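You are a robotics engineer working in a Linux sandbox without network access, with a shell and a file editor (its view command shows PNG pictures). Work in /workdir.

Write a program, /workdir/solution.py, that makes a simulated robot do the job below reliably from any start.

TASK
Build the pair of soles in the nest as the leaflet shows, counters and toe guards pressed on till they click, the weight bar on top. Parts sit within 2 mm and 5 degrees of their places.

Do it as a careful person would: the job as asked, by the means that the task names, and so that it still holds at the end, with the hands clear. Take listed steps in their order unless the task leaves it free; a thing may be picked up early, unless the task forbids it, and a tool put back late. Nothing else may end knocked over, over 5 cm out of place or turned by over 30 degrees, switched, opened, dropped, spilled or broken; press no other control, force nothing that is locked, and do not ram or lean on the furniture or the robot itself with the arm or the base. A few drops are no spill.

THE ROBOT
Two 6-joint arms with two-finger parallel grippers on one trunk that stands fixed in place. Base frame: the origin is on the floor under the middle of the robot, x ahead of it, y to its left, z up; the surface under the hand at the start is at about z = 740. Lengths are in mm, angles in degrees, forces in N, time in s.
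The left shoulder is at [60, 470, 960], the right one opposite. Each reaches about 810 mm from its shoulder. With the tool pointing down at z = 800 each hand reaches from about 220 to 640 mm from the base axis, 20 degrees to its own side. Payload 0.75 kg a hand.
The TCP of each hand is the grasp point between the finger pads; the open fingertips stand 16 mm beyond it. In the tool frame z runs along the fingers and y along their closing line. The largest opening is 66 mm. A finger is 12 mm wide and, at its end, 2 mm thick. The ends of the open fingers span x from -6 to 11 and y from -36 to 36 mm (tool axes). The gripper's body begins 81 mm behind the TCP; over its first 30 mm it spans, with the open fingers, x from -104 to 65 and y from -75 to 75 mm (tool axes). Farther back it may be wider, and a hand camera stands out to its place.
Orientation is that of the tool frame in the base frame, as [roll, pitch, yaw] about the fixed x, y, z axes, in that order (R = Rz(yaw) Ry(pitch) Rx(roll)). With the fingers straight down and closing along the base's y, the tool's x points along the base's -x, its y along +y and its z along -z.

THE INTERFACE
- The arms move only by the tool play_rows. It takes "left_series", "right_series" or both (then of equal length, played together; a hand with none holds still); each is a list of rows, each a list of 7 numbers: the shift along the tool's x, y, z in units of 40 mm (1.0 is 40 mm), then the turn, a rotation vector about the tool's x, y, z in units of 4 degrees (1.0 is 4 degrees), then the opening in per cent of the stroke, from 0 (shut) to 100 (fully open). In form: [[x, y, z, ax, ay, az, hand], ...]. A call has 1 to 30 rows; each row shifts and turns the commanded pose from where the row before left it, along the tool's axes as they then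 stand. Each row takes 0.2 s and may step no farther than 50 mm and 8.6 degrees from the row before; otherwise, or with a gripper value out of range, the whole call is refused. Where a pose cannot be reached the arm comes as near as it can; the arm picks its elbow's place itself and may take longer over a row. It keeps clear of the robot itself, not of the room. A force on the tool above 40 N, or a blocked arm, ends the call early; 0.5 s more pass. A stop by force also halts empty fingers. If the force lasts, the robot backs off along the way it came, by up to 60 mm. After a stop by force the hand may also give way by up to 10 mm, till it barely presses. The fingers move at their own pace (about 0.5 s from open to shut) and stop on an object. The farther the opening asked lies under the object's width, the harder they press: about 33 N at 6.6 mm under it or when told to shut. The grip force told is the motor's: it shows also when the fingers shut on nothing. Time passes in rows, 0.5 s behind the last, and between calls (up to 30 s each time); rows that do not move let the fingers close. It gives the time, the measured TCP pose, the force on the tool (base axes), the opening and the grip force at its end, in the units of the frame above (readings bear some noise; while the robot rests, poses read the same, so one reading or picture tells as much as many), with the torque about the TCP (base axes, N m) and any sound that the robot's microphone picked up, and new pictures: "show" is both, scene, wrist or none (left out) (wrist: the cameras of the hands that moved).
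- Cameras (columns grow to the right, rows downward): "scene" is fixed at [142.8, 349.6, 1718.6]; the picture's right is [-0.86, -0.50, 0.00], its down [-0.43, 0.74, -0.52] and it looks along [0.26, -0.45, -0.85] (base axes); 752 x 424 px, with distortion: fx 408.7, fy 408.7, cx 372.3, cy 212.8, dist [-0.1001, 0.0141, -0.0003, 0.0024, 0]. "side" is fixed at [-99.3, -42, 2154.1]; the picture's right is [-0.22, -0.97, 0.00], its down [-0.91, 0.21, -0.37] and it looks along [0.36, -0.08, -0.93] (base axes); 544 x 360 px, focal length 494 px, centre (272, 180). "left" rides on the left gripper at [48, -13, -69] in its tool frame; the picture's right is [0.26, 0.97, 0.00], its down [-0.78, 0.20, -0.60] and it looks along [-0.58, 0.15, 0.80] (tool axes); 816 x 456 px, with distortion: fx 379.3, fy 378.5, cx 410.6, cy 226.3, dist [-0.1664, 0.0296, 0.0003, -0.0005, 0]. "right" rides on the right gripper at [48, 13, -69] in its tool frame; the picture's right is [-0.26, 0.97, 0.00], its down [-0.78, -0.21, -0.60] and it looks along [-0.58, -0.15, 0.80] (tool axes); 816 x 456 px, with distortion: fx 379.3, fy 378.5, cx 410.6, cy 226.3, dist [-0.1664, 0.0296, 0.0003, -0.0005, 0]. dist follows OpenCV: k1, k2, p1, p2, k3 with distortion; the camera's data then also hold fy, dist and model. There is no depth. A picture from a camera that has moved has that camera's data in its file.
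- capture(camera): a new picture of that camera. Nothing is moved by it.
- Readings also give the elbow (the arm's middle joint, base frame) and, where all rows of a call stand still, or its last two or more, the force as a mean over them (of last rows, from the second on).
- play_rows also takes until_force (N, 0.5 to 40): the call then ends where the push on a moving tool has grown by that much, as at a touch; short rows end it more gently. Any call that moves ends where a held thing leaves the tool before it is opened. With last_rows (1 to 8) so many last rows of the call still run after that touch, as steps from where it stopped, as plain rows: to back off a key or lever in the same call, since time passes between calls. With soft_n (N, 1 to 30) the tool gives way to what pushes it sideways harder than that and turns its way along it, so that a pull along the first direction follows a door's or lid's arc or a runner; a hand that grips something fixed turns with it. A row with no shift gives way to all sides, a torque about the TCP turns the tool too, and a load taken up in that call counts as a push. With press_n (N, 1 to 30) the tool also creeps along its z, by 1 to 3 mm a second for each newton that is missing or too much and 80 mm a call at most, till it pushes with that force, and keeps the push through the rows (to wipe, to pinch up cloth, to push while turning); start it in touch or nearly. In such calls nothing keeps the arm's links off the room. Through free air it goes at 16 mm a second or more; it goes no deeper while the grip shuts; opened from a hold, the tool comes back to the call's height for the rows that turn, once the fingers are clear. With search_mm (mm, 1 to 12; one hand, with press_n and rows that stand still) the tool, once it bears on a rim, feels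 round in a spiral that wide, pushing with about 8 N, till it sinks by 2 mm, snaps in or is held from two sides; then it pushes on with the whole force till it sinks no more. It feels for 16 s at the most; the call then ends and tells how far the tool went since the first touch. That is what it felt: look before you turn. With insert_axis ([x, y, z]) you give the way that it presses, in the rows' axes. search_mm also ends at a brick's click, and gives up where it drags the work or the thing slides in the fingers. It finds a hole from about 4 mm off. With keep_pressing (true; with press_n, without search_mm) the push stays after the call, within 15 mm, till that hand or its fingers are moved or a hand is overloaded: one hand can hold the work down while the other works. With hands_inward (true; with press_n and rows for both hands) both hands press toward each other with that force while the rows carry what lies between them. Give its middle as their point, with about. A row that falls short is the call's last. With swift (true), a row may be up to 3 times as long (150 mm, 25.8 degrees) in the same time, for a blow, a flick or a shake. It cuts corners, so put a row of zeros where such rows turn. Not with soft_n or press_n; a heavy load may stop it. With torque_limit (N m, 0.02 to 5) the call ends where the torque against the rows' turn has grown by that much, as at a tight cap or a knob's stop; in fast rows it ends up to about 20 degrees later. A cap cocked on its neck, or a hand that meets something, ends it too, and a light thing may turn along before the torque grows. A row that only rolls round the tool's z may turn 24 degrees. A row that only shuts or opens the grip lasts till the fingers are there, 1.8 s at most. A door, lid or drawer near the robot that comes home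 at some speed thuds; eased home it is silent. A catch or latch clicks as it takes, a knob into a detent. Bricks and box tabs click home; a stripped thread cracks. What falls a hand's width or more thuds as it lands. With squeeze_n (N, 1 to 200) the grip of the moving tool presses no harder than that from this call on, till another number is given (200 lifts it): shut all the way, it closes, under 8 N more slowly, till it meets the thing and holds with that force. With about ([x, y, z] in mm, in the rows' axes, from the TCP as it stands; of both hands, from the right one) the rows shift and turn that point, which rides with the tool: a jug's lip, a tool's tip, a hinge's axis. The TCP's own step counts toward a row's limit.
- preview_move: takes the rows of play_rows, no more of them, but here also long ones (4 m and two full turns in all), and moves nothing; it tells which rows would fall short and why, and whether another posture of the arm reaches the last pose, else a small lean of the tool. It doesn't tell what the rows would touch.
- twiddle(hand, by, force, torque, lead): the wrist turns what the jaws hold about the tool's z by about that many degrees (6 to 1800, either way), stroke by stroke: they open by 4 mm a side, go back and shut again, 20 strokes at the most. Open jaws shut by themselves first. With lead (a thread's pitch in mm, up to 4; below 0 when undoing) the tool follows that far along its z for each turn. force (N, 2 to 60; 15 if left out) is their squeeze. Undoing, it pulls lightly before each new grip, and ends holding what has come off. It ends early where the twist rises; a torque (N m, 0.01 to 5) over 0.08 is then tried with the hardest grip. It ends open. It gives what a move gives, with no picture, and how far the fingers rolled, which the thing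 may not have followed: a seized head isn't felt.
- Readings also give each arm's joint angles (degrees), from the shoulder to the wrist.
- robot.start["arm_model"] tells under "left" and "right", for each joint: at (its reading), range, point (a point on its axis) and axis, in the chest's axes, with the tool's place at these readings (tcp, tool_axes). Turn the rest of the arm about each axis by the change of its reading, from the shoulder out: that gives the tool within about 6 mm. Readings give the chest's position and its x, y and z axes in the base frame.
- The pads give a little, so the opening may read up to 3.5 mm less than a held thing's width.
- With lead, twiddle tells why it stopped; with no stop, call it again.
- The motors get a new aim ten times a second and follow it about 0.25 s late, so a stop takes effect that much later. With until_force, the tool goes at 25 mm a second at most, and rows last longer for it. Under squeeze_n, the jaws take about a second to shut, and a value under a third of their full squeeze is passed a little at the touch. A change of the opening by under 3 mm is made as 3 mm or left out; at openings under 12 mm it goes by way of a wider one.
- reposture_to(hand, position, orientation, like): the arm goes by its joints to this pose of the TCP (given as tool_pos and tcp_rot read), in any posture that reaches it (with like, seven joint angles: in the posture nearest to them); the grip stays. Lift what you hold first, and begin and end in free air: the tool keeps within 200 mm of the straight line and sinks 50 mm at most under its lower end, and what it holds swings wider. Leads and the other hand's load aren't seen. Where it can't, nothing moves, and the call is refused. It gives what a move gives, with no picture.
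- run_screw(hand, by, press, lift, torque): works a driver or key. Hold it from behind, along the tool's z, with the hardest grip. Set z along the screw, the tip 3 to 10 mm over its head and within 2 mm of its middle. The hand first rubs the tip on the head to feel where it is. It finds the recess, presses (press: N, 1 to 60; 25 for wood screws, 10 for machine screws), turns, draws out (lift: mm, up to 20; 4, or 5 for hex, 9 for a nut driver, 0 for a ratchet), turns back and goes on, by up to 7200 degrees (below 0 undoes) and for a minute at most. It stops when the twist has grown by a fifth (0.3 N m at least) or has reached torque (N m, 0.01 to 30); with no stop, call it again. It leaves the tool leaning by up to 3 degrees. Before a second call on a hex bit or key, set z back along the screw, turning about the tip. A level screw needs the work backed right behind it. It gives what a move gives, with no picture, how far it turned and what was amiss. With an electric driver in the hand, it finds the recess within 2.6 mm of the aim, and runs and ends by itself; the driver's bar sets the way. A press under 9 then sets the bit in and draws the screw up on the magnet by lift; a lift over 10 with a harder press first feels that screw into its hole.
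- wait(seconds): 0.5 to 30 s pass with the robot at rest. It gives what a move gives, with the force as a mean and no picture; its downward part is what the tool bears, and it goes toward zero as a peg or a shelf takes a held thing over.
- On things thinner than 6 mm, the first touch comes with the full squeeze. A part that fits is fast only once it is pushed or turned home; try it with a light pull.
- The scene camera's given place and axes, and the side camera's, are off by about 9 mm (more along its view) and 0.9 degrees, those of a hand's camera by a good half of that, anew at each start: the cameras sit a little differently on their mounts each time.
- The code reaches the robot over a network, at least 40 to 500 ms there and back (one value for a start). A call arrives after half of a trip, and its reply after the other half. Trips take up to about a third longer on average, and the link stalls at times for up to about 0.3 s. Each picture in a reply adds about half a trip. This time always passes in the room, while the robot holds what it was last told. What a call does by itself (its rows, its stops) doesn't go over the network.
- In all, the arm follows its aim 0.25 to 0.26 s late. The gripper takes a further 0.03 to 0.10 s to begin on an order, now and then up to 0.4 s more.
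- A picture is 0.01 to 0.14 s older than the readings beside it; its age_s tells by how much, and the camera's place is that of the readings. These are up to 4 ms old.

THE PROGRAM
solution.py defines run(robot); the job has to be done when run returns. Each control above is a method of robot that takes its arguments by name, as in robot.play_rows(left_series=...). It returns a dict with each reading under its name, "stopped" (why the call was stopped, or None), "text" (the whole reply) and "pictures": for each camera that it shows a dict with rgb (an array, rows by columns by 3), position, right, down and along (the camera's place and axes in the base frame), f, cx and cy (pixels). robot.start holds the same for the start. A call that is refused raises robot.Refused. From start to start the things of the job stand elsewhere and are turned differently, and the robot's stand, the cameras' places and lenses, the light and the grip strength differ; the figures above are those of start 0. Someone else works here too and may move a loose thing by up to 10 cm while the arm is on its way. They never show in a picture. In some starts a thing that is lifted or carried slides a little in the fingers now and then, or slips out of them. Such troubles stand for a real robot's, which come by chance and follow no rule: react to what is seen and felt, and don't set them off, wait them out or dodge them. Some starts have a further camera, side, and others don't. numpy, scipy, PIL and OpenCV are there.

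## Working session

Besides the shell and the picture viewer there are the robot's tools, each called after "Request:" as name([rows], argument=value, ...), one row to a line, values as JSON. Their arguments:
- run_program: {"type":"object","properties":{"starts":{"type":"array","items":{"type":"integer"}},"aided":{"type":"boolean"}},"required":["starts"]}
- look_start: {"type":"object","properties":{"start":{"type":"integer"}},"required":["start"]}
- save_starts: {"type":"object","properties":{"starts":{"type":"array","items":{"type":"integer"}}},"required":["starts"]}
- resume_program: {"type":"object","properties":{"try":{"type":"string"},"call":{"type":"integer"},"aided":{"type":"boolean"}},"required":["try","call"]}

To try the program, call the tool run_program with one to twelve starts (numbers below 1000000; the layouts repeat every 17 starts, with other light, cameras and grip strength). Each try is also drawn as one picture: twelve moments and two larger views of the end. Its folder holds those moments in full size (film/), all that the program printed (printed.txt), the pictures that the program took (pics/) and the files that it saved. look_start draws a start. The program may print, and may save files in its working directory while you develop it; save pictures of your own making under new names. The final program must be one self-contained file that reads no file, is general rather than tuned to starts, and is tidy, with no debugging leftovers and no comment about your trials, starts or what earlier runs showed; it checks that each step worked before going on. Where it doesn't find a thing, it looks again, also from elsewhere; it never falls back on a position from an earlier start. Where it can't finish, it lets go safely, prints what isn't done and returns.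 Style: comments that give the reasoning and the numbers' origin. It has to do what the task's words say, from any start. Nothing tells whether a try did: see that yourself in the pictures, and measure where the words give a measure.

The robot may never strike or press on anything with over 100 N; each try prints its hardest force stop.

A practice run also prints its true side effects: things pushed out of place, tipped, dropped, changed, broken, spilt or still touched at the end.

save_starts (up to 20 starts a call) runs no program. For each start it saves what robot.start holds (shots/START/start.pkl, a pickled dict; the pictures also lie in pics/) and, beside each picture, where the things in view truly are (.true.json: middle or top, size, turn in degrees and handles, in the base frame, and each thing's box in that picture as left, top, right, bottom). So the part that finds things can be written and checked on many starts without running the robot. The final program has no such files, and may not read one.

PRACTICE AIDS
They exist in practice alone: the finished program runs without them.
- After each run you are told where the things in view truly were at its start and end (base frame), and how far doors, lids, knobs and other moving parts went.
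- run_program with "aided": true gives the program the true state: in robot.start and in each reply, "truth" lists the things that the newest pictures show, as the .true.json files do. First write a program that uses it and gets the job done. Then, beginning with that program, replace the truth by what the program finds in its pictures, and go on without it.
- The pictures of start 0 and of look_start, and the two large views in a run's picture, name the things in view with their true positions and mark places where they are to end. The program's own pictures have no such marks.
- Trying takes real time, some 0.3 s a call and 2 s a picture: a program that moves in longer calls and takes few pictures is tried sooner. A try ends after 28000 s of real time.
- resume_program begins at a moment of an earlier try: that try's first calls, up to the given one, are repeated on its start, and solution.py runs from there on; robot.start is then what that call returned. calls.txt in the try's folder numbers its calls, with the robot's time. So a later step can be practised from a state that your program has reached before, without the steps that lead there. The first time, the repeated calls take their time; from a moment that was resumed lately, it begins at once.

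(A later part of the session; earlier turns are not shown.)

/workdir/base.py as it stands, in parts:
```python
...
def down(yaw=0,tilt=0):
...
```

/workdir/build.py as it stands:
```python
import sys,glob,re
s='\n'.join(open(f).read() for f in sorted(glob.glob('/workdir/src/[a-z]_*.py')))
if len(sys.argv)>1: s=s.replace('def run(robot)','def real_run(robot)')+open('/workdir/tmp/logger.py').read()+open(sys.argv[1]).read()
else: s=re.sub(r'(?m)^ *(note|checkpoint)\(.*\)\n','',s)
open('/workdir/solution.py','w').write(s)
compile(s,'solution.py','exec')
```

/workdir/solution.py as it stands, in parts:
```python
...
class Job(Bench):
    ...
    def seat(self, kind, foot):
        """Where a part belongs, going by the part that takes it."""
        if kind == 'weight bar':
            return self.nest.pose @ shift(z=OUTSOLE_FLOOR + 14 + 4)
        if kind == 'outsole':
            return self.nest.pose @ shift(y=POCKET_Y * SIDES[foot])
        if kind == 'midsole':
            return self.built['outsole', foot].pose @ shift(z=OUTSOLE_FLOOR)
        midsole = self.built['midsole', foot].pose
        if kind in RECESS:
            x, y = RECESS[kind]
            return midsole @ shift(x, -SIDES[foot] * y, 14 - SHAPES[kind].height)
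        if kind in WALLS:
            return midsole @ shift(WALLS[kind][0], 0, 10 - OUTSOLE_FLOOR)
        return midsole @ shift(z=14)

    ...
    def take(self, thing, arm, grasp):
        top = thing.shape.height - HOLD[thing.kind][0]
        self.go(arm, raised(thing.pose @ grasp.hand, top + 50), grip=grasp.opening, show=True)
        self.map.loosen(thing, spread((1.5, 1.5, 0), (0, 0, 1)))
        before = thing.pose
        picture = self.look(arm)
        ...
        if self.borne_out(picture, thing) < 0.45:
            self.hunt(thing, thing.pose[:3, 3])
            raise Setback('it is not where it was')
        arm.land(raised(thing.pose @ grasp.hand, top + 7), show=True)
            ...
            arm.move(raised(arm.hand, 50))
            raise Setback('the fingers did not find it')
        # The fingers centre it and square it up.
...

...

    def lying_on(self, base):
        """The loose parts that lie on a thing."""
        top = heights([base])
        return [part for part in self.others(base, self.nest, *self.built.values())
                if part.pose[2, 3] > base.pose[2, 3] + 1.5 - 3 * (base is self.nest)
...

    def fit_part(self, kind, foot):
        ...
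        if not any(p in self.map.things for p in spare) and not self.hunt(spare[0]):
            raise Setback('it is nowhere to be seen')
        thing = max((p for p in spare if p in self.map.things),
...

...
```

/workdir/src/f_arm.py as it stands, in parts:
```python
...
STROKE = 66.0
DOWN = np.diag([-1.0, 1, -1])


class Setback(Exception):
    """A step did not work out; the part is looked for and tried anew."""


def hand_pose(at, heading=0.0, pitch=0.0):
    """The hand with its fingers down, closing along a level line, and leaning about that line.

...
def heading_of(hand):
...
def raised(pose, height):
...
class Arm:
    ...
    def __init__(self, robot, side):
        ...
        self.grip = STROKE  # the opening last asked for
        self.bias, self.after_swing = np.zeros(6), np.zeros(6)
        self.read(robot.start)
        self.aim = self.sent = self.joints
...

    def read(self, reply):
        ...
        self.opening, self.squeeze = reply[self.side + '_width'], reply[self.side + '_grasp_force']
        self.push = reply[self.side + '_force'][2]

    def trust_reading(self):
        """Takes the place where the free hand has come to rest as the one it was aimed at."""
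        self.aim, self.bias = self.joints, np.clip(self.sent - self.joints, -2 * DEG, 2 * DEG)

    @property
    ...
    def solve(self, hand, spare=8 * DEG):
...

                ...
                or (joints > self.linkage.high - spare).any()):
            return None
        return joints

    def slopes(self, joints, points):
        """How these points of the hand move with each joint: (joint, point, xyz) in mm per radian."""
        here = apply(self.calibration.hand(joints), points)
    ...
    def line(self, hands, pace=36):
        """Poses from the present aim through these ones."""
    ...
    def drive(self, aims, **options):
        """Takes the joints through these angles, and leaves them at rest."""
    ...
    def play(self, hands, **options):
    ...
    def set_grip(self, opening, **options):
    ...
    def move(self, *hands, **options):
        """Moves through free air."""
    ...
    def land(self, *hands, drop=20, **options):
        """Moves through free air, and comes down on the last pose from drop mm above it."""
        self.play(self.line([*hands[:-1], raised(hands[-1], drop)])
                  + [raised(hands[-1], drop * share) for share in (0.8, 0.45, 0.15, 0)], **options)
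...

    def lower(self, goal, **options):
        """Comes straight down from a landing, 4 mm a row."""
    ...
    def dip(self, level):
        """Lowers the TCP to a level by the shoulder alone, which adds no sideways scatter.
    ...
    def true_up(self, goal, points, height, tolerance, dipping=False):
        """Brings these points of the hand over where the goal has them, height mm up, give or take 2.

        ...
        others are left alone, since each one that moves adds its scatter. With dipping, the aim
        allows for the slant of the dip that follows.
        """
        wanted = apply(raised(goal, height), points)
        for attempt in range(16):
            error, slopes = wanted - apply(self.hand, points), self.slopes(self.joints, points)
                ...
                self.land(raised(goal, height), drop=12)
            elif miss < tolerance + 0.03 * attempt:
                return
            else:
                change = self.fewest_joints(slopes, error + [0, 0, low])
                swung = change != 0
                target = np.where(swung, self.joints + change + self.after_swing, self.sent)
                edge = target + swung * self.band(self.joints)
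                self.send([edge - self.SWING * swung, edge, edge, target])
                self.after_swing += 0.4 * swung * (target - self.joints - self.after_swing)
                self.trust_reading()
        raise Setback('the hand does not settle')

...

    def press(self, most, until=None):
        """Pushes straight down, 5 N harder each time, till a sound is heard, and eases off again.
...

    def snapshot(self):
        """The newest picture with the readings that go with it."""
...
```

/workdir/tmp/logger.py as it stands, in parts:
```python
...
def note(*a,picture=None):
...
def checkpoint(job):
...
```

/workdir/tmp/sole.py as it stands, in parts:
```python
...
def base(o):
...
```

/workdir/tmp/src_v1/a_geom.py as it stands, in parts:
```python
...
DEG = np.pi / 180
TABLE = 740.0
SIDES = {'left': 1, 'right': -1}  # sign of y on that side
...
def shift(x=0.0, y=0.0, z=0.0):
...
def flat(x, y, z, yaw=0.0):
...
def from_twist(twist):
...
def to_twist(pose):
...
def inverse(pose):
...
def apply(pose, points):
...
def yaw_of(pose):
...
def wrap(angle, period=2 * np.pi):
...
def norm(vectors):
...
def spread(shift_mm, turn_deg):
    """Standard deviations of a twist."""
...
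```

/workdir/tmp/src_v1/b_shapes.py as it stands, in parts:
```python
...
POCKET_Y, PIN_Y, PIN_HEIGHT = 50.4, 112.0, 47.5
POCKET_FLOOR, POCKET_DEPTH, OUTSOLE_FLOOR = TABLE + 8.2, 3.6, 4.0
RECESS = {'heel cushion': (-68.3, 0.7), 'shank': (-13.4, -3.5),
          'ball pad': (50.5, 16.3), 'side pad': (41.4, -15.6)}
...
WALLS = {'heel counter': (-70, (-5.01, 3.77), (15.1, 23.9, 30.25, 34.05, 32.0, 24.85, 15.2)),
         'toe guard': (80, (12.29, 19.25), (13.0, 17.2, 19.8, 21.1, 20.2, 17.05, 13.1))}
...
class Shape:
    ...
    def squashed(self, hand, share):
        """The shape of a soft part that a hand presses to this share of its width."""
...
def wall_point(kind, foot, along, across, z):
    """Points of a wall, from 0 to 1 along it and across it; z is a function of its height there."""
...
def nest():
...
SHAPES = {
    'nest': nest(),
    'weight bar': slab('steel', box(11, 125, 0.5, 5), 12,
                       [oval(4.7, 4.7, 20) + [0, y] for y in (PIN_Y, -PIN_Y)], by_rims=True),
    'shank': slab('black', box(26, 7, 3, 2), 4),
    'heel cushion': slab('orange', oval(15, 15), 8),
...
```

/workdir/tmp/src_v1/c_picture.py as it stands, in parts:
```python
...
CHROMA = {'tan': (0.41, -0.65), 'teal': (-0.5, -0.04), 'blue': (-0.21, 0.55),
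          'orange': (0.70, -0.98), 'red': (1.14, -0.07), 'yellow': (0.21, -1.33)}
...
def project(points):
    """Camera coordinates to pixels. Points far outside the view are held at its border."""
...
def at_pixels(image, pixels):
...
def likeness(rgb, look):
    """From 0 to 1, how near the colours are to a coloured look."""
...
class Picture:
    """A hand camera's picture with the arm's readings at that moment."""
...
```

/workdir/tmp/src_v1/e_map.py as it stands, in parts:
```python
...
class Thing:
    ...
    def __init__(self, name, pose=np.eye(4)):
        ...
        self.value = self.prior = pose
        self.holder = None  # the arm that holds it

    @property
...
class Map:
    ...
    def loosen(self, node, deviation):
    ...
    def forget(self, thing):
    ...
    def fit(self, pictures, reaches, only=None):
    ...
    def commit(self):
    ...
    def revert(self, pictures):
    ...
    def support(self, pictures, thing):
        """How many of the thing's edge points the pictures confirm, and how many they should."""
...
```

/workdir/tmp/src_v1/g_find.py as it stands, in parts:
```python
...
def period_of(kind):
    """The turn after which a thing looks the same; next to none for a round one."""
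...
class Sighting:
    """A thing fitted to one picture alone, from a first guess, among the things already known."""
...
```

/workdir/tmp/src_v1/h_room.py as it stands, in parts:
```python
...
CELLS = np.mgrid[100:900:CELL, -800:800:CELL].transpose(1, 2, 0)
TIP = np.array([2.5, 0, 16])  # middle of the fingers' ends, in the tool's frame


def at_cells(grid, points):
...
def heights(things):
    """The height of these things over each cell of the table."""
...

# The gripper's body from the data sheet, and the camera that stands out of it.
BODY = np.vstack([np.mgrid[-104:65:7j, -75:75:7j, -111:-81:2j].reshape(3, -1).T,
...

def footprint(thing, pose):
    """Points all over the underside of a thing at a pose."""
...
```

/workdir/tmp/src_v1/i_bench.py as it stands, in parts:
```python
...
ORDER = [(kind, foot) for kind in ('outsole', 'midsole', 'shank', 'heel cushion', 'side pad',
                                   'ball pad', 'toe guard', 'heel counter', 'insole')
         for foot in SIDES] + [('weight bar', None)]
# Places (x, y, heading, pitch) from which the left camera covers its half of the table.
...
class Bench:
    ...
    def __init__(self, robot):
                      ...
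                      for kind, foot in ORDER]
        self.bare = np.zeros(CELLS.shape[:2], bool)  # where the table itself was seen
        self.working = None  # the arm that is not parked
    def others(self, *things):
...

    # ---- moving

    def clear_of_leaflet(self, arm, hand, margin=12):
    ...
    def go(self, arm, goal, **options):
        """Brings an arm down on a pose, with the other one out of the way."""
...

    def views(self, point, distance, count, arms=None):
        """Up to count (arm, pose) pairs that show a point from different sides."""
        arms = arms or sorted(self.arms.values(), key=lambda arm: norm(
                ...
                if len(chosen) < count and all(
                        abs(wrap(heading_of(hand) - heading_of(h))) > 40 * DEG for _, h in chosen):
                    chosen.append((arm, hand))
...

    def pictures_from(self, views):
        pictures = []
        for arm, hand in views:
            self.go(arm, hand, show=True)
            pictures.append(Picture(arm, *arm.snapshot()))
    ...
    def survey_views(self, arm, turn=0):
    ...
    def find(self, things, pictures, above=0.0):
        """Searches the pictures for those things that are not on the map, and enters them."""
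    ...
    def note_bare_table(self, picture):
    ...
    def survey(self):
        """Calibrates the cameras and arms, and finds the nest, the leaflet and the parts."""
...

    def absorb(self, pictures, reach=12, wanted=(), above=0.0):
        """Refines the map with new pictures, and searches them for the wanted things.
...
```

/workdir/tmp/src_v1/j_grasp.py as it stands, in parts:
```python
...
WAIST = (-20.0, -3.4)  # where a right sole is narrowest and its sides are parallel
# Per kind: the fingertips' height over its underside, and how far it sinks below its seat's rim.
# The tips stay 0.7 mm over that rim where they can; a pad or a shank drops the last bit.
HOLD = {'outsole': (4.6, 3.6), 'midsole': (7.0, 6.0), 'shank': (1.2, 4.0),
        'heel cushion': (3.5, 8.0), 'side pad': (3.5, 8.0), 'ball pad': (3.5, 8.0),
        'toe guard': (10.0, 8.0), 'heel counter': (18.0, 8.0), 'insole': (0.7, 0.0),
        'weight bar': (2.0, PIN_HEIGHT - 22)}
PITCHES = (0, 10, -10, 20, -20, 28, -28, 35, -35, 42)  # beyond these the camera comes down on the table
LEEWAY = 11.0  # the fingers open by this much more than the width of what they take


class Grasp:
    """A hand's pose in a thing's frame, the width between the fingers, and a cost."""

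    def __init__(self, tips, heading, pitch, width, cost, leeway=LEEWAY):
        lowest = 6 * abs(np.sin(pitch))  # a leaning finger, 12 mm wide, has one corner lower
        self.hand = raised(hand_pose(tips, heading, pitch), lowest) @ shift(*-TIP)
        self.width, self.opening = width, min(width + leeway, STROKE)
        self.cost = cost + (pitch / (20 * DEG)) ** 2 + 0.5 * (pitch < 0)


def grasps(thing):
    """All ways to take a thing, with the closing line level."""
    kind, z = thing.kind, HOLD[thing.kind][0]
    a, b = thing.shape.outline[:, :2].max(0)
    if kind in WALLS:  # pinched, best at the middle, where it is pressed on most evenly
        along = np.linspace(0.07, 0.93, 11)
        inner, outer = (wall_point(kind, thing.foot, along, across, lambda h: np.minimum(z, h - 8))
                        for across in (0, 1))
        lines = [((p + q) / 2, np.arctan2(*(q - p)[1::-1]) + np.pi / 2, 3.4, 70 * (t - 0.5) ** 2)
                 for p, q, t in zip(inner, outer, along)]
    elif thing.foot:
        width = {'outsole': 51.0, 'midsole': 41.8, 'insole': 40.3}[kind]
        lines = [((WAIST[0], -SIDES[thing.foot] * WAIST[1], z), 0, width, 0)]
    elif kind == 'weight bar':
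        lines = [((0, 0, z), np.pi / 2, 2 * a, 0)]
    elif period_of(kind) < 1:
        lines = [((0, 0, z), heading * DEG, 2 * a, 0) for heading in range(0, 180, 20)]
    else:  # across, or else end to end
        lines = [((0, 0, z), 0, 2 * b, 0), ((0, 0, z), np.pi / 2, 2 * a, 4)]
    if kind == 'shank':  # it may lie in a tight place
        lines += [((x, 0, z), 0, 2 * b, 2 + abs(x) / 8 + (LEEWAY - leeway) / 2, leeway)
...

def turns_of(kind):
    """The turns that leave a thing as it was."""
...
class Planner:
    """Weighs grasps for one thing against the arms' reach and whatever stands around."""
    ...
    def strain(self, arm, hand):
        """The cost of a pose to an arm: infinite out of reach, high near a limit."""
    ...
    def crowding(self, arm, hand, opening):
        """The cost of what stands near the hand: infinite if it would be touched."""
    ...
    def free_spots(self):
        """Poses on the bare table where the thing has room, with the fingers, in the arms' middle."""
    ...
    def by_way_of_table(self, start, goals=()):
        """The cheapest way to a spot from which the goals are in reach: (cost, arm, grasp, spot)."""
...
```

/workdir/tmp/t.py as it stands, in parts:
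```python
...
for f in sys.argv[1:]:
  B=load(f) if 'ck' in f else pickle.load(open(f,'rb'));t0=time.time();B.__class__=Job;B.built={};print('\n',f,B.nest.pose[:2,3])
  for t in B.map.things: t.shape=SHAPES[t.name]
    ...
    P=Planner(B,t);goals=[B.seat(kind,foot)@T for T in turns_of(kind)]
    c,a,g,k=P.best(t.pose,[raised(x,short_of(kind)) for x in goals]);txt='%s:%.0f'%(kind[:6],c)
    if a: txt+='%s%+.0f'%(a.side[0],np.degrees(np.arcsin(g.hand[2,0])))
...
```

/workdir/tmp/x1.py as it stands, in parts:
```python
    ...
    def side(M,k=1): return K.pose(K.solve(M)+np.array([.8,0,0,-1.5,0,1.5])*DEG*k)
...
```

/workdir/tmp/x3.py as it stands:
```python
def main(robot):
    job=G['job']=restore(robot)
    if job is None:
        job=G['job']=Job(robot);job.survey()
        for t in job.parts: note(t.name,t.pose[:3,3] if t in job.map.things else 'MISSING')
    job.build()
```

```bash
cd /workdir && python - <<'EOF'
s=open('src/f_arm.py').read()
def rep(a,b,n=1):
    global s
    assert s.count(a)>=1,a
    s=s.replace(a,b)
rep('''DOWN = np.diag([-1.0, 1, -1])
''','''DOWN = np.diag([-1.0, 1, -1])
TIP = np.array([2.5, 0, 16])  # middle of the fingers' ends, in the tool's frame
# The gripper's body from the data sheet, and the camera that stands out of it.
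BODY = np.vstack([np.mgrid[-104:65:7j, -75:75:7j, -111:-81:2j].reshape(3, -1).T,
                  np.mgrid[-45:45:3j, -45:45:3j, -200:-140:3j].reshape(3, -1).T,
                  [(x, y, z) for x, z in ((65, -56), (32, -81)) for y in (-35, 0, 35)]])
# The robot keeps these points off its own base, which stands behind x = 200 and below z = 832.
HULL = np.vstack([BODY, np.mgrid[-10:12:2j, -40:40:2j, -81:16:5j].reshape(3, -1).T])
''')
rep('''        self.bias, self.after_swing = np.zeros(6), np.zeros(6)
''','''        self.bias, self.usual_bias = np.zeros(6), np.zeros(6)
        self.snapped = False
''')
rep('''        self.push = reply[self.side + '_force'][2]
''','''        self.push = reply[self.side + '_force'][2]
        self.snapped |= 'heard: snap' in reply.get('text', '')
''')
rep('''    def trust_reading(self):
        """Takes the place where the free hand has come to rest as the one it was aimed at."""
        self.aim, self.bias = self.joints, np.clip(self.sent - self.joints, -2 * DEG, 2 * DEG)
''','''    def trust_reading(self, moved=True):
        """Takes the place where the free hand has come to rest as the one it was aimed at."""
        self.aim, self.bias = self.joints, np.clip(self.sent - self.joints, -2 * DEG, 2 * DEG)
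        self.usual_bias += 0.4 * moved * (self.bias - self.usual_bias)  # evens out the scatter
''')
rep('''            return None
        return joints

    def slopes''','''            return None
        x, _, z = apply(self.linkage.pose(joints), HULL).T - spare / DEG
        return None if ((x < 200) & (z < 832)).any() else joints

    def slopes''')
rep('''        self.play(self.line([*hands[:-1], raised(hands[-1], drop)])''','''        self.bias = self.usual_bias.copy()
        self.play(self.line([*hands[:-1], raised(hands[-1], drop)])''')
rep('''self.joints + change + self.after_swing''','''self.joints + change + self.usual_bias''')
rep('''                self.after_swing += 0.4 * swung * (target - self.joints - self.after_swing)
                self.trust_reading()
''','''                self.trust_reading(swung)
''')
rep('''            elif miss < tolerance + 0.03 * attempt:
                return
''','''            elif miss < tolerance + 0.03 * attempt:
                return attempt > 0
''')
rep('''allows for the slant of the dip that follows.
''','''allows for the slant of the dip that follows. Gives whether the hand had to move.
''')
rep("for attempt in range(16):","for attempt in range(20):")
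a=s.index('    def press(self');b=s.index('    def snapshot')
s=s[:a]+'''    def press(self, most):
        """Pushes straight down, 5 N harder each time up to most or to a snap, and eases off again."""
        start, give = self.aim, self.give(self.joints, 1.0)
        for force in range(10, most + 1, 5):
            self.drive([start + give * (force - 2.5), start + give * force])
            note('   press', force, self.reply[self.side + '_force'], self.hand[:3, 3], self.snapped)
            if self.snapped or self.push > 31:  # the robot stops at 40 N
                break
        self.drive([start + give * force / 2, self.joints])

'''+s[b:]
open('src/f_arm.py','w').write(s)

s=open('src/h_room.py').read()
rep('''TIP = np.array([2.5, 0, 16])  # middle of the fingers' ends, in the tool's frame
''','')
a=s.index("# The gripper's body from");b=s.index('def footprint')
s=s[:a]+s[b:]
open('src/h_room.py','w').write(s)

s=open('src/e_map.py').read()
rep('''        self.holder = None  # the arm that holds it
''','''        self.holder = self.grasp = None  # the arm that holds it, and how
''')
open('src/e_map.py','w').write(s)

s=open('src/j_grasp.py').read()
a=s.index("# Per kind: the fingertips'");b=s.index('def turns_of')
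s=s[:a]+'''# Per kind: the fingertips' height over its underside, and how far it sinks below its seat's rim.
# A wall is taken high enough for the inner finger to stay clear of the midsole.
HOLD = {'outsole': (4.0, POCKET_DEPTH), 'midsole': (5.0, 6.0), 'shank': (0.5, 4.0),
        'heel cushion': (2.0, 8.0), 'side pad': (2.0, 8.0), 'ball pad': (2.0, 8.0),
        'toe guard': (12.0, 8.0), 'heel counter': (18.0, 8.0), 'insole': (0.7, 26.0),
        'weight bar': (3.0, PIN_HEIGHT - 22)}
PITCHES = (0, 10, -10, 20, -20, 28, -28, 35, -35, 42, -42)  # beyond these the body meets the table
LEEWAY = 11.0  # the fingers open by this much more than the width of what they take
FACE = np.mgrid[-3.5:8.5:13j, 0:0:1j, -8:16:49j].reshape(3, -1).T  # a finger's inner face


class Grasp:
    """A hand's pose in a thing's frame, the width between the fingers, and a cost."""

    def __init__(self, tips, heading, pitch, top, width, cost, leeway=LEEWAY):
        # A leaning finger has one corner lower. The middle of what it touches goes to the point,
        # since a curved wall turns in the pinch until it stands square there.
        face = apply(hand_pose((0, 0, 0), heading, pitch), FACE)
        lowest = face[:, 2].min()
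        middle = face[face[:, 2] <= lowest + top - tips[2]].mean(0)
        self.hand = hand_pose(tips - np.r_[middle[:2], lowest], heading, pitch)
        self.tips, self.width, self.opening = tips[2], width, min(width + leeway, STROKE)
        self.cost = cost + (pitch / (20 * DEG)) ** 2 + 0.5 * (pitch < 0)


def grasps(thing):
    """All ways to take a thing, with the closing line level."""
    kind, z, top = thing.kind, HOLD[thing.kind][0], thing.shape.height
    a, b = thing.shape.outline[:, :2].max(0)
    if kind in WALLS:  # pinched, best at the middle, where it is pressed on most evenly
        along = np.linspace(0.1, 0.9, 13)
        inner, outer = (wall_point(kind, thing.foot, along, across, lambda h: h) for across in (0, 1))
        lines = [((*(p + q)[:2] / 2, np.clip(p[2] - 10, HOLD['toe guard'][0] - 1, z)),
                  np.arctan2(*(q - p)[1::-1]) + np.pi / 2, p[2], 3.4, 70 * (t - 0.5) ** 2)
                 for p, q, t in zip(inner, outer, along)]
    elif thing.foot:
        width = {'outsole': 51.0, 'midsole': 41.8, 'insole': 40.3}[kind]
        lines = [((WAIST[0], -SIDES[thing.foot] * WAIST[1], z), 0, top, width, 0)]
    elif kind == 'weight bar':
        lines = [((0, 0, z), np.pi / 2, top, 2 * a, 0)]
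    elif period_of(kind) < 1:
        lines = [((0, 0, z), heading * DEG, top, 2 * a, 0) for heading in range(0, 180, 20)]
    else:  # across, or else end to end
        lines = [((0, 0, z), 0, top, 2 * b, 0), ((0, 0, z), np.pi / 2, top, 2 * a, 4)]
    if kind == 'shank':  # it may lie in a tight place
        lines += [((x, 0, z), 0, top, 2 * b, 2 + abs(x) / 8 + (LEEWAY - leeway) / 2, leeway)
                  for x in (-18, -9, 0, 9, 18) for leeway in (LEEWAY, 6)]
    if thing.pose[2, 3] > TABLE + 3 and kind not in WALLS:  # it may be half sunk into something
        lines += [((x, y, z + rise), heading, top, width, cost + 2 * rise, *leeway)
                  for (x, y, _), heading, _, width, cost, *leeway in lines
                  for rise in (1.5, 3, 4.5) if z + rise <= top - 1.5]
    return [Grasp(tips, heading + flip, pitch * DEG, *rest)
            for tips, heading, *rest in lines for flip in (0, np.pi) for pitch in PITCHES]


'''+s[b:]
open('src/j_grasp.py','w').write(s)

s=open('src/i_bench.py').read()
rep('''    def views(self, point, distance, count, arms=None):
        """Up to count (arm, pose) pairs that show a point from different sides."""''','''    def views(self, point, distance, count, arms=None, apart=40 * DEG):
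        """Up to count (arm, pose) pairs that show a point from different sides."""''')
rep("heading_of(h))) > 40 * DEG for","heading_of(h))) > apart for")
rep('''    def pictures_from(self, views):
        pictures = []
        for arm, hand in views:
            self.go(arm, hand, show=True)''','''    def pictures_from(self, views):
        pictures = []
        for arm, hand in views:
            self.go(arm, hand, grip=STROKE, show=True)''')
rep('''    # ---- moving
''','''    def missing(self):
        return [part for part in self.parts if part not in self.map.things]

    # ---- moving
''')
a=s.index('    def absorb(');
s=s[:a]+'''    def absorb(self, pictures, reach=12, wanted=()):
        """Refines the map with new pictures, and searches them for the wanted things.

        A thing that a picture doesn't bear out may have been nudged; if that doesn't explain it,
        it is left out of that picture.
        """
        for thing in self.map.things:
            self.map.loosen(thing, spread((0.05, 0.05, 0.01), (0, 0, 0.03)))
        doubted = set()
        while True:
            self.map.fit(pictures, (reach, reach * 2 // 3, 5, 3))
            amiss = [(picture, thing) for picture in pictures for thing in self.map.things
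                     if thing not in picture.ignored and 0 <= self.borne_out([picture], thing) < 0.35]
            if not amiss:
                break
            self.map.revert(pictures)
            for picture, thing in amiss:
                if thing in doubted or thing is self.nest:
                    picture.ignored.add(thing)
            for thing in {thing for _, thing in amiss} - doubted - {self.nest}:
                self.map.loosen(thing, spread((1.5, 1.5, 0), (0, 0, 1)))
                doubted.add(thing)
        for above in (0, 22):  # on the table, or as high as the soles in the nest
            if any(thing not in self.map.things for thing in wanted):
                self.find(wanted, pictures, above)
                self.map.fit(pictures, (5, 3))
        self.map.commit()
        for picture in pictures:
            self.note_bare_table(picture)

    def borne_out(self, pictures, thing):
        """The share of a thing's edges that the pictures confirm; -1 if too little of it shows."""
        hits, expected = self.map.support(pictures, thing)
        if expected < 12:
            return -1
        return 0 if all(thing in picture.ignored for picture in pictures) else hits / expected

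    def hunt(self, thing, near=None):
        """Looks for a thing where it was last, on the large things, and all over the table."""
        self.map.forget(thing)
        places = [] if near is None else [(near, 200, 3), (near, 320, 4)]
        places += [(base.pose[:3, 3], 230, 2) for base in self.others()
                   if base.shape.radius > 90 and thing.kind == 'shank']
        rounds = [lambda at=at, rest=rest: self.views(np.r_[at[:2], TABLE + 10], *rest)
                  for at, *rest in places]
        rounds += [lambda arm=arm, turn=turn: self.survey_views(arm, turn)
                   for turn in (20, -20) for arm in self.arms.values()]
        for views in rounds:
            pictures = self.pictures_from(views())
            if pictures:
                self.absorb(pictures, wanted=self.missing())
            note('  hunt', thing.name, len(pictures), thing in self.map.things and thing.pose[:3, 3], picture=pictures[0] if pictures else None)
            if thing in self.map.things:
                return
'''
open('src/i_bench.py','w').write(s)
EOF
cat > src/k_job.py <<'EOF'

# ---------------------------------------------------------------- handling one part

GUIDED = (*WALLS, 'insole', 'weight bar')  # led down by hand; the others drop in from the rim
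HOVER = 2.5  # over a rim, so that a landing's scatter of 2 mm doesn't touch it


def feelers(thing):
    """The points of a thing that have to lie true; a round one has only its middle."""
    return thing.shape.outline if period_of(thing.kind) > 1 else np.zeros((1, 3))


def nearest_turn(seat, thing):
    """The seat, turned to the thing as far as that leaves the thing looking the same."""
    turn = yaw_of(thing.pose) - yaw_of(seat)
    return seat @ flat(0, 0, 0, turn - wrap(turn, period_of(thing.kind)))


def misfit(thing, seat):
    """How far the worst point of a thing lies off its seat: sideways, and above it."""
    outline = SHAPES[thing.name].outline
    error = apply(thing.pose, outline) - apply(nearest_turn(seat, thing), outline)
    return norm(error[:, :2]).max(), error[:, 2].max()


class Handler(Bench):
    """Takes parts up and sets them down."""

    def held(self):
        return next((thing for thing in self.map.things if thing.holder), None)

    def lying_on(self, base, but=()):
        """The parts that lie on a thing."""
        top = heights([base])
        return [part for part in self.others(base, self.nest, *but)
                if part.pose[2, 3] > base.pose[2, 3] + 1.5 - 3 * (base is self.nest)
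                and (at_cells(top, footprint(part, part.pose)) > TABLE).any()]

    def check_on(self, thing, arm):
        """Makes sure, by the arm's newest picture, that a thing is still there and lies free."""
        self.map.loosen(thing, spread((1.5, 1.5, 0), (0, 0, 1)))
        picture, before = Picture(arm, *arm.snapshot()), thing.pose
        self.absorb([picture], wanted=self.missing())
        note(' view', self.map.support([picture], thing), to_twist(inverse(before) @ thing.pose) / spread(1, 1), thing.pose[:3, 3], picture=picture)
        if 0 <= self.borne_out([picture], thing) < 0.4:
            self.hunt(thing, before[:3, 3])
            raise Setback('it is not where it was')
        if self.lying_on(thing):
            raise Setback('something lies on it')

    def take(self, thing, arm, grasp):
        clear = thing.shape.height - grasp.tips + 7
        self.go(arm, raised(thing.pose @ grasp.hand, clear + 45), grip=grasp.opening, show=True)
        self.check_on(thing, arm)
        arm.land(raised(thing.pose @ grasp.hand, clear), show=True)
        self.check_on(thing, arm)
        goal, leeway = thing.pose @ grasp.hand, (grasp.opening - grasp.width) / 2
        arm.true_up(goal, TIP + np.outer((-0.5, 0.5), (0, grasp.opening, 0)), clear, 0.3 * leeway)
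        arm.lower(raised(goal, 0.5))
        arm.dip(goal[2, 3] + 0.5)
        found = inverse(arm.hand) @ thing.pose
        # 15 N hold the soft parts without marring them; the hard ones get the full squeeze.
        arm.set_grip(0, squeeze_n=200 if thing.kind in (*WALLS, 'weight bar', 'shank') else 15)
        note(' grip', arm.opening, grasp.width, arm.squeeze, (arm.hand - goal)[:3, 3], arm.push)
        if not 0.4 * grasp.width < arm.opening < grasp.width + 3:
            self.map.loosen(thing, spread((3, 3, 0), (0, 0, 5)))
            raise Setback('the fingers did not find it')
        # The fingers centre it and square it up.
        off = to_twist(found @ grasp.hand) * [1, 0, 1, 0, 1, 0]
        thing.grasp = grasp
        self.map.put(thing, from_twist(off) @ inverse(grasp.hand), spread((0.6, 0.6, 0.4), 1.5), arm)
        arm.move(raised(arm.hand, 25))

    def measure_held(self, thing):
        """Measures the held thing and what is under it, and gives its pose in the hand."""
        arm = thing.holder
        # The pads give by 0.04 mm per newton; the rest of the lost width is the thing's own give.
        share = min(1.0, (arm.opening + 0.04 * arm.squeeze) / thing.grasp.width)
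        thing.shape = SHAPES[thing.name].squashed(thing.grasp.hand, share)
        shot, before = arm.snapshot(), thing.value
        self.map.loosen(thing, spread((0.4, 0.3, 0.2), 0.5))
        picture = Picture(arm, *shot)
        self.absorb([picture], 14)
        if self.borne_out([picture], thing) < 0.55:  # it may have slid or turned in the fingers
            note('  doubt', self.map.support([picture], thing), picture=picture)
            hand, camera = self.map.hand(picture), self.map.camera(picture)
            steps = np.eye(6)[[0, 2, 4, 5]] * spread(3, 8)
            best = max((Sighting(picture, camera, thing, hand @ shift(*TIP) @ from_twist(step)
                                 @ shift(*-TIP) @ before, spread(4, 10), self.others())
                        for step in np.vstack([0 * steps[0], steps, -steps, 2 * steps, -2 * steps])),
                       key=lambda sighting: sighting.hits)
            shape, picture = thing.shape, Picture(arm, *shot)
            self.map.put(thing, inverse(hand) @ best.pose, spread(1, 2), arm)
            thing.shape = shape
            self.absorb([picture], 8)
        note(' held', self.map.support([picture], thing), to_twist(inverse(before) @ thing.value) / spread(1, 1), arm.opening, picture.wobble / spread(1, 1), picture=picture)
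        if self.borne_out([picture], thing) < 0.35:
            raise Setback('it does not show in the fingers as it should')
        return from_twist(picture.wobble) @ thing.value

    def line_up(self, thing, seat, height, tolerance, dipping=False):
        """Brings the held thing true over its seat, until a picture bears that out."""
        for attempt in range(5):
            held = self.measure_held(thing)
            goal = nearest_turn(seat(), thing) @ inverse(held)
            if not thing.holder.true_up(goal, apply(held, feelers(thing)), height,
                                        tolerance + 0.15 * attempt, dipping):
                break
        return goal

    def lead_down(self, thing, seat):
        """Leads the held thing past its rim and down to its seat; gives whether it got there."""
        arm, rim = thing.holder, HOLD[thing.kind][1]
        goal = self.line_up(thing, seat, rim + HOVER, 0.6, dipping=True)
        arm.snapped = False
        if not arm.dip(goal[2, 3] + rim - 2.5):
            return False
        arm.lower(raised(goal, HOVER if thing.kind == 'insole' else 0.0), show=True)
        self.measure_held(thing)
        note('  down', misfit(thing, seat()), arm.push)
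        if misfit(thing, seat())[1] > 0.7 * rim and not arm.snapped:
            return False
        if thing.kind == 'insole':  # the walls leave it 2 mm of play, so it is lined up once more
            self.line_up(thing, seat, HOVER, 0.6)
            return True
        arm.dip(goal[2, 3])
        if thing.kind in WALLS and not arm.snapped:
            arm.press(35)
            return arm.snapped
        return True

    def put(self, thing, seat, turn):
        """Puts the held thing into its seat; seat is a function, as the pictures keep refining it."""
        arm, rim = thing.holder, HOLD[thing.kind][1]
        for _ in range(4):
            self.go(arm, raised(seat() @ turn @ inverse(thing.value), rim + 14), show=True)
            if thing.kind not in GUIDED:
                self.line_up(thing, seat, rim + HOVER, 0.45)
                break
            if self.lead_down(thing, seat):
                break
        else:
            raise Setback('it does not go in')
        note('  let go', misfit(thing, seat()), to_twist(inverse(nearest_turn(seat(), thing)) @ thing.pose) / spread(1, 1))
        self.let_go(thing, seat()[2, 3])

    def let_go(self, thing, level):
        arm, pose = thing.holder, thing.pose
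        self.map.put(thing, flat(*pose[:2, 3], level, yaw_of(pose)), spread((1, 1, 1.5), (2, 2, 1.5)))
        arm.set_grip(thing.grasp.opening - 3)
        note('  opened', (arm.hand @ inverse(thing.grasp.hand))[:3, 3] - pose[:3, 3])
        arm.move(raised(arm.hand, 25))

    def set_down(self, thing, spot):
        """Sets the held thing on the table."""
        arm, goal = thing.holder, spot @ inverse(thing.value)
        self.go(arm, raised(goal, 10))
        arm.lower(raised(goal, 1))
        arm.dip(goal[2, 3] + 1)
        self.let_go(thing, TABLE)
        self.map.put(thing, thing.pose, spread((3, 3, 0.15), (0.05, 0.05, 5)))

    def free_hand(self):
        """After a setback: what the hand still holds is set down, what it lost is looked for."""
        arm, thing = self.working, self.held()
        if thing:
            arm.set_grip(0)
        if thing and arm.opening > 0.4 * thing.grasp.width:
            self.set_down(thing, Planner(self, thing).spot_for_held())
        elif thing:
            self.hunt(thing, thing.pose[:3, 3])
        elif arm and arm.grip == 0:
            arm.set_grip(min(arm.opening + LEEWAY - 3, STROKE))


# ---------------------------------------------------------------- the job

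class Job(Handler):

    def __init__(self, robot):
        super().__init__(robot)
        self.built = {}  # (kind, foot): the part that sits there

    def seat(self, kind, foot):
        """Where a part belongs, going by the part that takes it."""
        if kind == 'weight bar':
            return self.nest.pose @ shift(z=OUTSOLE_FLOOR + 14 + 4)
        if kind == 'outsole':
            return self.nest.pose @ shift(y=POCKET_Y * SIDES[foot])
        if kind == 'midsole':
            return self.built['outsole', foot].pose @ shift(z=OUTSOLE_FLOOR)
        midsole = self.built['midsole', foot].pose
        if kind in RECESS:
            x, y = RECESS[kind]
            return midsole @ shift(x, -SIDES[foot] * y, 14 - SHAPES[kind].height)
        if kind in WALLS:
            return midsole @ shift(WALLS[kind][0], 0, 10 - OUTSOLE_FLOOR)
        return midsole @ shift(z=14)

    def allow_for_play(self):
        """A touch can shift the soles within their play of about a mm."""
        for part in self.built.values():
            self.map.loosen(part, spread((0.4, 0.4, 0), (0, 0, 0.2)))

    # ---- checking

    def fills_recess(self, picture, thing, seat):
        """Whether an insert's colour fills its recess and keeps inside it, give or take 2 pixels."""
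        outline = thing.shape.outline
        along = np.roll(outline, -1, 0) - np.roll(outline, 1, 0)
        outward = np.cross(along, (0, 0, 1)) / norm(along)[:, None]
        rings = [outline + offset * outward + [0, 0, thing.shape.height] for offset in (-1.6, 1.6)]
        rgb = at_pixels(picture.image, project(apply(inverse(self.map.camera(picture)) @ seat, rings)))
        if thing.shape.look in CHROMA:
            inside, outside = likeness(rgb, thing.shape.look) > 0.5
        else:
            inside, outside = rgb[..., 1] < 0.55 * np.median(rgb[1, :, 1])
        note('  fill', inside.mean(), outside.mean(), picture=picture)
        return inside.mean() > 0.9 and outside.mean() < 0.05

    def sits(self, thing, kind, foot):
        """Whether the map has a thing on its seat; one that lies on a rim is 3.6 mm high or more."""
        aside, above = misfit(thing, self.seat(kind, foot))
        return aside < 2.0 and above < 1.8

    def inspect(self, thing, kind, foot):
        """Looks at a placed part from two sides, as one view can't tell a high edge from a far one."""
        self.allow_for_play()
        pictures = self.pictures_from(self.views(
            self.seat(kind, foot)[:3, 3], 150 + thing.shape.radius, 2, apart=95 * DEG))
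        if kind in RECESS:
            self.map.forget(thing)
            self.absorb(pictures)
            if all([self.fills_recess(p, thing, self.seat(kind, foot)) for p in pictures]):
                self.map.put(thing, self.seat(kind, foot), spread((0.5, 0.5, 0.1), (0.1, 0.1, 1)))
                return True
        else:
            self.absorb(pictures)
            note('  after', self.map.support(pictures, thing), misfit(thing, self.seat(kind, foot)), to_twist(inverse(nearest_turn(self.seat(kind, foot), thing)) @ thing.pose) / spread(1, 1), thing.pose[:3, 3], picture=pictures[-1])
            if self.borne_out(pictures, thing) > 0.5:
                return kind in WALLS or self.sits(thing, kind, foot)
        self.hunt(thing, self.seat(kind, foot)[:3, 3])
        return thing in self.map.things and self.sits(thing, kind, foot)

    # ---- building

    def choose(self, kind, foot):
        """The part for a seat: of two like ones, that on the nest, else that on the foot's side."""
        spare = [p for p in self.parts if p.kind == kind and p.foot in (foot, None)
                 and p not in self.built.values()]
        if not any(p in self.map.things for p in spare):
            self.hunt(spare[0])
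        spare = [p for p in spare if p in self.map.things]
        if not spare:
            raise Setback('it is nowhere to be seen')
        on_nest = self.lying_on(self.nest)
        return max(spare, key=lambda p: (p in on_nest, p.pose[1, 3] * SIDES.get(foot, 0)))

    def carry(self, thing, arm, grasp, spot):
        """Takes a thing to a spot on the table."""
        if arm is None:
            self.hunt(thing, thing.pose[:3, 3])
            raise Setback(f'no arm can take the {thing.name}')
        note(' carry', thing.name, thing.pose[:3, 3], arm.side, spot[:3, 3], yaw_of(spot) / DEG)
        self.take(thing, arm, grasp)
        self.set_down(thing, spot)

    def advance(self, kind, foot):
        """Makes the next move toward filling a seat: clears the way, hands the part on, or fits it."""
        thing, built = self.choose(kind, foot), self.built.values()
        for other in self.lying_on(self.nest, built) + self.lying_on(thing, built):
            if other is not thing:
                return self.carry(other, *Planner(self, other).by_way_of_table(other.pose)[1:])
        planner, turns = Planner(self, thing), turns_of(kind)
        height = HOVER if kind == 'insole' else 0.0 if kind in GUIDED else HOLD[kind][1] + HOVER
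        goals = [raised(self.seat(kind, foot) @ turn, height) for turn in turns]
        cost, arm, grasp, k = planner.best(thing.pose, goals)
        note(kind, foot, thing.pose[:3, 3], 'cost', cost, arm and arm.side, grasp and np.degrees(np.arcsin(grasp.hand[2, 0])))
        if cost > 10:
            roundabout, *leg = planner.by_way_of_table(thing.pose, goals)
            if roundabout + 6 <= cost:
                return self.carry(thing, *leg)
        self.take(thing, arm, grasp)
        self.allow_for_play()
        self.put(thing, lambda: self.seat(kind, foot), turns[k])
        if self.inspect(thing, kind, foot):
            self.built[kind, foot] = thing
        note('RESULT', kind, foot, (kind, foot) in self.built)

    def fill(self, kind, foot):
        """Works on one seat till it is filled; gives the last setback if that fails."""
        trouble = 'it does not sit'
        for _ in range(10):
            checkpoint(self)
            try:
                self.free_hand()
                self.advance(kind, foot)
            except Setback as setback:
                trouble = str(setback)
                note('SETBACK', setback)
            if (kind, foot) in self.built:
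                return None
        return trouble

    def build(self):
        for kind, foot in ORDER:
            trouble = (kind, foot) not in self.built and self.fill(kind, foot)
            if trouble:
                print(f'Stopped at the {foot or ""} {kind}: {trouble}')
                return


def run(robot):
    job = Job(robot)
    job.survey()
    job.build()
EOF
cat >> src/j_grasp.py <<'EOF'

    def spot_for_held(self):
        """The nearest spot where the hand can set down what it holds."""
        thing = self.thing
        for spot in sorted(self.free_spots(), key=lambda pose: norm((pose - thing.pose)[:2, 3])):
            hand = spot @ inverse(thing.value)
            if self.strain(thing.holder, hand) + self.crowding(thing.holder, hand, STROKE) < 8:
                return spot
        raise Setback('there is no room to set it down')
EOF
sed -i 's/short_of(kind)/H_(kind)/g; s/B.built={};/B.built={};[setattr(x,"grasp",None) for x in B.parts];/' tmp/t.py
sed -i '1a H_=lambda kind: HOVER if kind == "insole" else 0.0 if kind in GUIDED else HOLD[kind][1] + HOVER' tmp/t.py
python build.py tmp/x3.py && (python tmp/t.py tmp/B{0,1,2,3}.pkl > tmp/o1.txt 2>&1 & python tmp/t.py tmp/B{4,5,6,7,8}.pkl > tmp/o2.txt 2>&1; wait; cat tmp/o1.txt tmp/o2.txt)
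```

```text
 tmp/B0.pkl [ 371.57 -204.89]
aside shank 0 [ 480. -380.]; outsol:1r-10; aside left outsole 1 [360.   0.]; outsol:0r-10; aside right outsole 0 [ 360. -400.]; midsol:0l-10; midsol:0r+0; shank:3r-20; shank:inf/via inf[ 604. -398.  754.]; heel c:6l-35; heel c:0r+0; side p:1l-10; side p:0r+0; ball p:6l-28; missing ball pad; toe gu:5r-35; toe gu:3r-20; heel c:inf/via 21; heel c:inf/via 20; insole:0l-10; insole:0r+0; weight:0r-10; 9s

 tmp/B1.pkl [ 321.72 -104.81]
outsol:8l+0; aside left outsole 4 [360.  80.]; outsol:0r+0; aside right outsole 0 [ 320. -300.]; midsol:0l+0; midsol:1r+10; shank:10r-28/via 19; shank:inf/via inf[678. 182. 740.]; heel c:2r-20; heel c:inf/via 6; side p:0l+0; side p:0r+0; ball p:12r-42/via 17; ball p:inf/via 6; toe gu:9r-42; toe gu:0r+0; heel c:1l+0; heel c:9r-10; insole:0l+0; insole:3r+10; weight:1r-20; 9s

 tmp/B2.pkl [ 366.64 -103.48]
outsol:6l-28; aside left outsole 4 [340.  80.]; outsol:0r-10; aside right outsole 1 [ 360. -300.]; midsol:0l+0; midsol:0r+0; shank:11r-28/via 18; shank:inf/via 10; heel c:1l-20; heel c:0r-10; side p:7l-35; side p:0r+0; ball p:9r+35; ball p:inf/via 15; toe gu:inf/via 24; toe gu:2r+20; heel c:inf/via inf[728. 166. 740.]; heel c:0r+0; insole:0l+0; insole:1r+0; weight:2r-10; 9s

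 tmp/B3.pkl [ 318.87 -105.84]
outsol:9l+0/via 5; aside left outsole 3 [320. 100.]; aside shank 1 [ 420. -360.]; outsol:2r+0; aside right outsole 1 [ 320. -320.]; midsol:0l+0; midsol:0r+0; shank:0l+0; shank:2r+0; heel c:3l-28; heel c:0r+0; side p:6r-42; side p:inf/via 6; ball p:15r-35/via 15; ball p:inf/via 11; toe gu:3l-20; toe gu:2r+10; heel c:inf/via 14; heel c:1r+0; insole:1l+0; insole:0r+0; weight:0r-10; 12s

 tmp/B4.pkl [319.19  -2.78]
outsol:0l-10; aside left outsole 1 [340. 180.]; aside shank 1 [ 420. -300.]; outsol:1r+0; aside right outsole 0 [ 420. -180.]; midsol:1l+0; midsol:0r+0; shank:0l+0; shank:0r+0; heel c:inf/via 14; heel c:inf/via 14; side p:inf/via 10; side p:inf/via 13; ball p:inf/via 19; missing ball pad; toe gu:5l-28; toe gu:4r-35; heel c:1l+0; heel c:0r+0; insole:2l+20; insole:0r+0; weight:4r-28; 16s

 tmp/B5.pkl [ 321.22 -106.6 ]
outsol:5l-20; aside left outsole 3 [360.  80.]; outsol:0r+0; aside right outsole 0 [ 320. -300.]; midsol:0l+0; midsol:0r+0; shank:0l+0; shank:0r+0; heel c:0l-10; heel c:0r+0; side p:1l-20; side p:0r+0; ball p:7l-42; ball p:1r-10; toe gu:8l-35; toe gu:2r+0; heel c:5l-28; heel c:2r+0; insole:0l+0; insole:2r+0; weight:0r-10; 4s

 tmp/B6.pkl [326.08  -2.81]
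aside shank 3 [ 440. -280.]; outsol:2l+0; aside left outsole 1 [340. 180.]; outsol:0r+0; aside right outsole 0 [ 320. -200.]; midsol:1l+0; midsol:2r+0; shank:0l+0; shank:0r+0; heel c:3l+28; heel c:0r+0; side p:inf/via 15; side p:inf/via 12; ball p:inf/via 18; ball p:inf/via 16; toe gu:2l-28; toe gu:6r-35; heel c:1l+0; heel c:3r+0; insole:0l+0; insole:1r+0; weight:5r-28; 12s

 tmp/B7.pkl [373.06 -56.63]
outsol:1l-20; aside left outsole 1 [340. 140.]; aside shank 6 [ 300. -340.]; outsol:0r-10; aside right outsole 0 [ 360. -240.]; midsol:0l+0; midsol:0r+0; shank:0l+0; shank:0r+0; heel c:11r+28/via 13; heel c:inf/via inf[529. 442. 740.]; side p:14r-42/via 26; side p:inf/via inf[247. 458. 740.]; ball p:18r+35/via 24; ball p:inf/via inf[584.  74. 740.]; toe gu:19l-42/via 19; toe gu:5r-28; heel c:1l+10; heel c:1r+0; insole:0l+0; insole:2r+0; weight:5r-28; 48s

 tmp/B8.pkl [316.31 -55.27]
aside shank 2 [400. 260.]; outsol:0l+0; aside left outsole 0 [360. 140.]; outsol:2r+0; aside right outsole 1 [ 320. -260.]; midsol:0l+0; midsol:2r+20; shank:0l+0; shank:0r+0; heel c:1l-20; heel c:6r+35; side p:13r-42/via 13; side p:inf/via 14; ball p:17r-42/via 21; ball p:inf/via 22; toe gu:7l-35; toe gu:2r+0; heel c:2l+10; heel c:9r-20; insole:0l+0; insole:0r+0; weight:3r-20; 12s
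```

```bash
cd /workdir && python - <<'EOF'
s=open('src/k_job.py').read()
def rep(a,b):
    global s
    assert s.count(a)>=1,a
    s=s.replace(a,b)
rep('''    def lying_on(self, base, but=()):
        """The parts that lie on a thing."""''','''    def lying_on(self, base):
        """The loose parts that lie on a thing."""''')
rep("self.others(base, self.nest, *but)","self.others(base, self.nest, *self.built.values())")
rep('''class Job(Handler):

    def __init__(self, robot):
        super().__init__(robot)
        self.built = {}  # (kind, foot): the part that sits there
''','''class Job(Handler):
    """Fills the seats in the leaflet's order."""
''')
rep('''        thing, built = self.choose(kind, foot), self.built.values()
        for other in self.lying_on(self.nest, built) + self.lying_on(thing, built):''','''        thing = self.choose(kind, foot)
        for other in self.lying_on(self.nest) + self.lying_on(thing):''')
open('src/k_job.py','w').write(s)
s=open('src/i_bench.py').read()
rep('''        self.bare = np''','''        self.built = {}  # (kind, foot): the part that sits there
        self.bare = np''')
open('src/i_bench.py','w').write(s)
EOF
python build.py tmp/x3.py && (python tmp/t.py tmp/B{0,1,2,3}.pkl > tmp/o1.txt 2>&1 & python tmp/t.py tmp/B{4,5,6,7,8}.pkl > tmp/o2.txt 2>&1; wait; cat tmp/o1.txt tmp/o2.txt)
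```

```text
 tmp/B0.pkl [ 371.57 -204.89]
aside shank 0 [ 480. -380.]; outsol:1r-10; outsol:0r-10; midsol:inf/via 1; midsol:0r+0; shank:0r+0; shank:inf/via inf[ 604. -398.  754.]; heel c:8l-42; heel c:0r+0; side p:12l-42/via 0; side p:0r+0; ball p:inf/via 0; missing ball pad; toe gu:4r-28; toe gu:3r-20; heel c:inf/via 21; heel c:inf/via 17; insole:inf/via 1; insole:0r+0; weight:0r-10; 12s

 tmp/B1.pkl [ 321.72 -104.81]
outsol:8l+0; outsol:0r+0; midsol:7l+0; midsol:1r+10; shank:0r+0; shank:inf/via inf[678. 182. 740.]; heel c:0r-10; heel c:13l+35/via 1; side p:1l-20; side p:0r+0; ball p:8r-35; ball p:inf/via 2; toe gu:5r-28; toe gu:0r+0; heel c:9l+10; heel c:6r-10; insole:6l+0; insole:3r+10; weight:1r-20; 6s

 tmp/B2.pkl [ 366.64 -103.48]
outsol:6l-28; outsol:0r-10; midsol:6l-28; midsol:0r+0; shank:1r-20; shank:20l-42/via 2; heel c:1l-20; heel c:0r-10; side p:7l-35; side p:0r+0; ball p:1r-10; ball p:inf/via 6; toe gu:inf/via 14; toe gu:2r+20; heel c:inf/via inf[728. 166. 740.]; heel c:0r+0; insole:6l-20; insole:1r+0; weight:2r-10; 7s

 tmp/B3.pkl [ 318.87 -105.84]
outsol:9l+0/via 5; aside shank 1 [ 420. -360.]; outsol:2r+0; midsol:7l+0; midsol:0r+0; shank:5l-20; shank:0r+0; heel c:3l-28; heel c:0r+0; side p:0r+0; side p:13l-42/via 1; ball p:3r+28; ball p:16l-42/via 1; toe gu:7l-35; toe gu:2r+10; heel c:inf/via 6; heel c:1r+0; insole:8l+0; insole:0r+0; weight:0r-10; 13s

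 tmp/B4.pkl [319.19  -2.78]
outsol:0l-10; aside shank 1 [ 420. -300.]; outsol:1r+0; midsol:1l+0; midsol:0r+0; shank:0l+0; shank:0r+0; heel c:1r-20; heel c:0l-10; side p:2r-28; side p:2l-28; ball p:5r+28; missing ball pad; toe gu:5l-28; toe gu:4r-35; heel c:2l+0; heel c:2r+0; insole:2l+20; insole:0r+0; weight:4r-28; 4s

 tmp/B5.pkl [ 321.22 -106.6 ]
outsol:5l-20; outsol:0r+0; midsol:6l-10; midsol:0r+0; shank:5l-20; shank:0r+0; heel c:1l-10; heel c:0r+0; side p:1l-20; side p:0r+0; ball p:15l-42/via 8; ball p:1r-10; toe gu:6r-35; toe gu:2r+0; heel c:8l+20; heel c:2r+0; insole:4l-20; insole:2r+0; weight:0r-10; 3s

 tmp/B6.pkl [326.08  -2.81]
aside shank 3 [ 440. -280.]; outsol:2l+0; outsol:0r+0; midsol:1l+0; midsol:2r+0; shank:0l+0; shank:0r+0; heel c:3l+28; heel c:0r+0; side p:2r-28; side p:4l-28; ball p:5r-28; ball p:6l-28; toe gu:2l-28; toe gu:6r-35; heel c:2l+0; heel c:2r-10; insole:0l+0; insole:1r+0; weight:5r-28; 5s

 tmp/B7.pkl [373.06 -56.63]
outsol:1l-20; aside shank 6 [ 300. -340.]; outsol:0r-10; midsol:1l-20; midsol:0r+0; shank:1l-20; shank:0r+0; heel c:0r-10; heel c:3l-28; side p:1r-20; side p:12l+35/via 3; ball p:2r-28; ball p:inf/via 15; toe gu:19l-42/via 22; toe gu:5r-28; heel c:3l+0; heel c:1r+0; insole:1l-20; insole:2r+0; weight:5r-28; 9s

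 tmp/B8.pkl [316.31 -55.27]
aside shank 2 [400. 260.]; outsol:0l+0; outsol:2r+0; midsol:0l+0; midsol:2r+20; shank:1l-10; shank:0r+0; heel c:1l-20; heel c:6r+35; side p:1r-10; side p:6l-42; ball p:2r+20; ball p:10l-35/via 4; toe gu:8l-28; toe gu:2r+0; heel c:3l+0; heel c:10r+28/via 14; insole:0l+0; insole:0r+0; weight:3r-20; 9s
```

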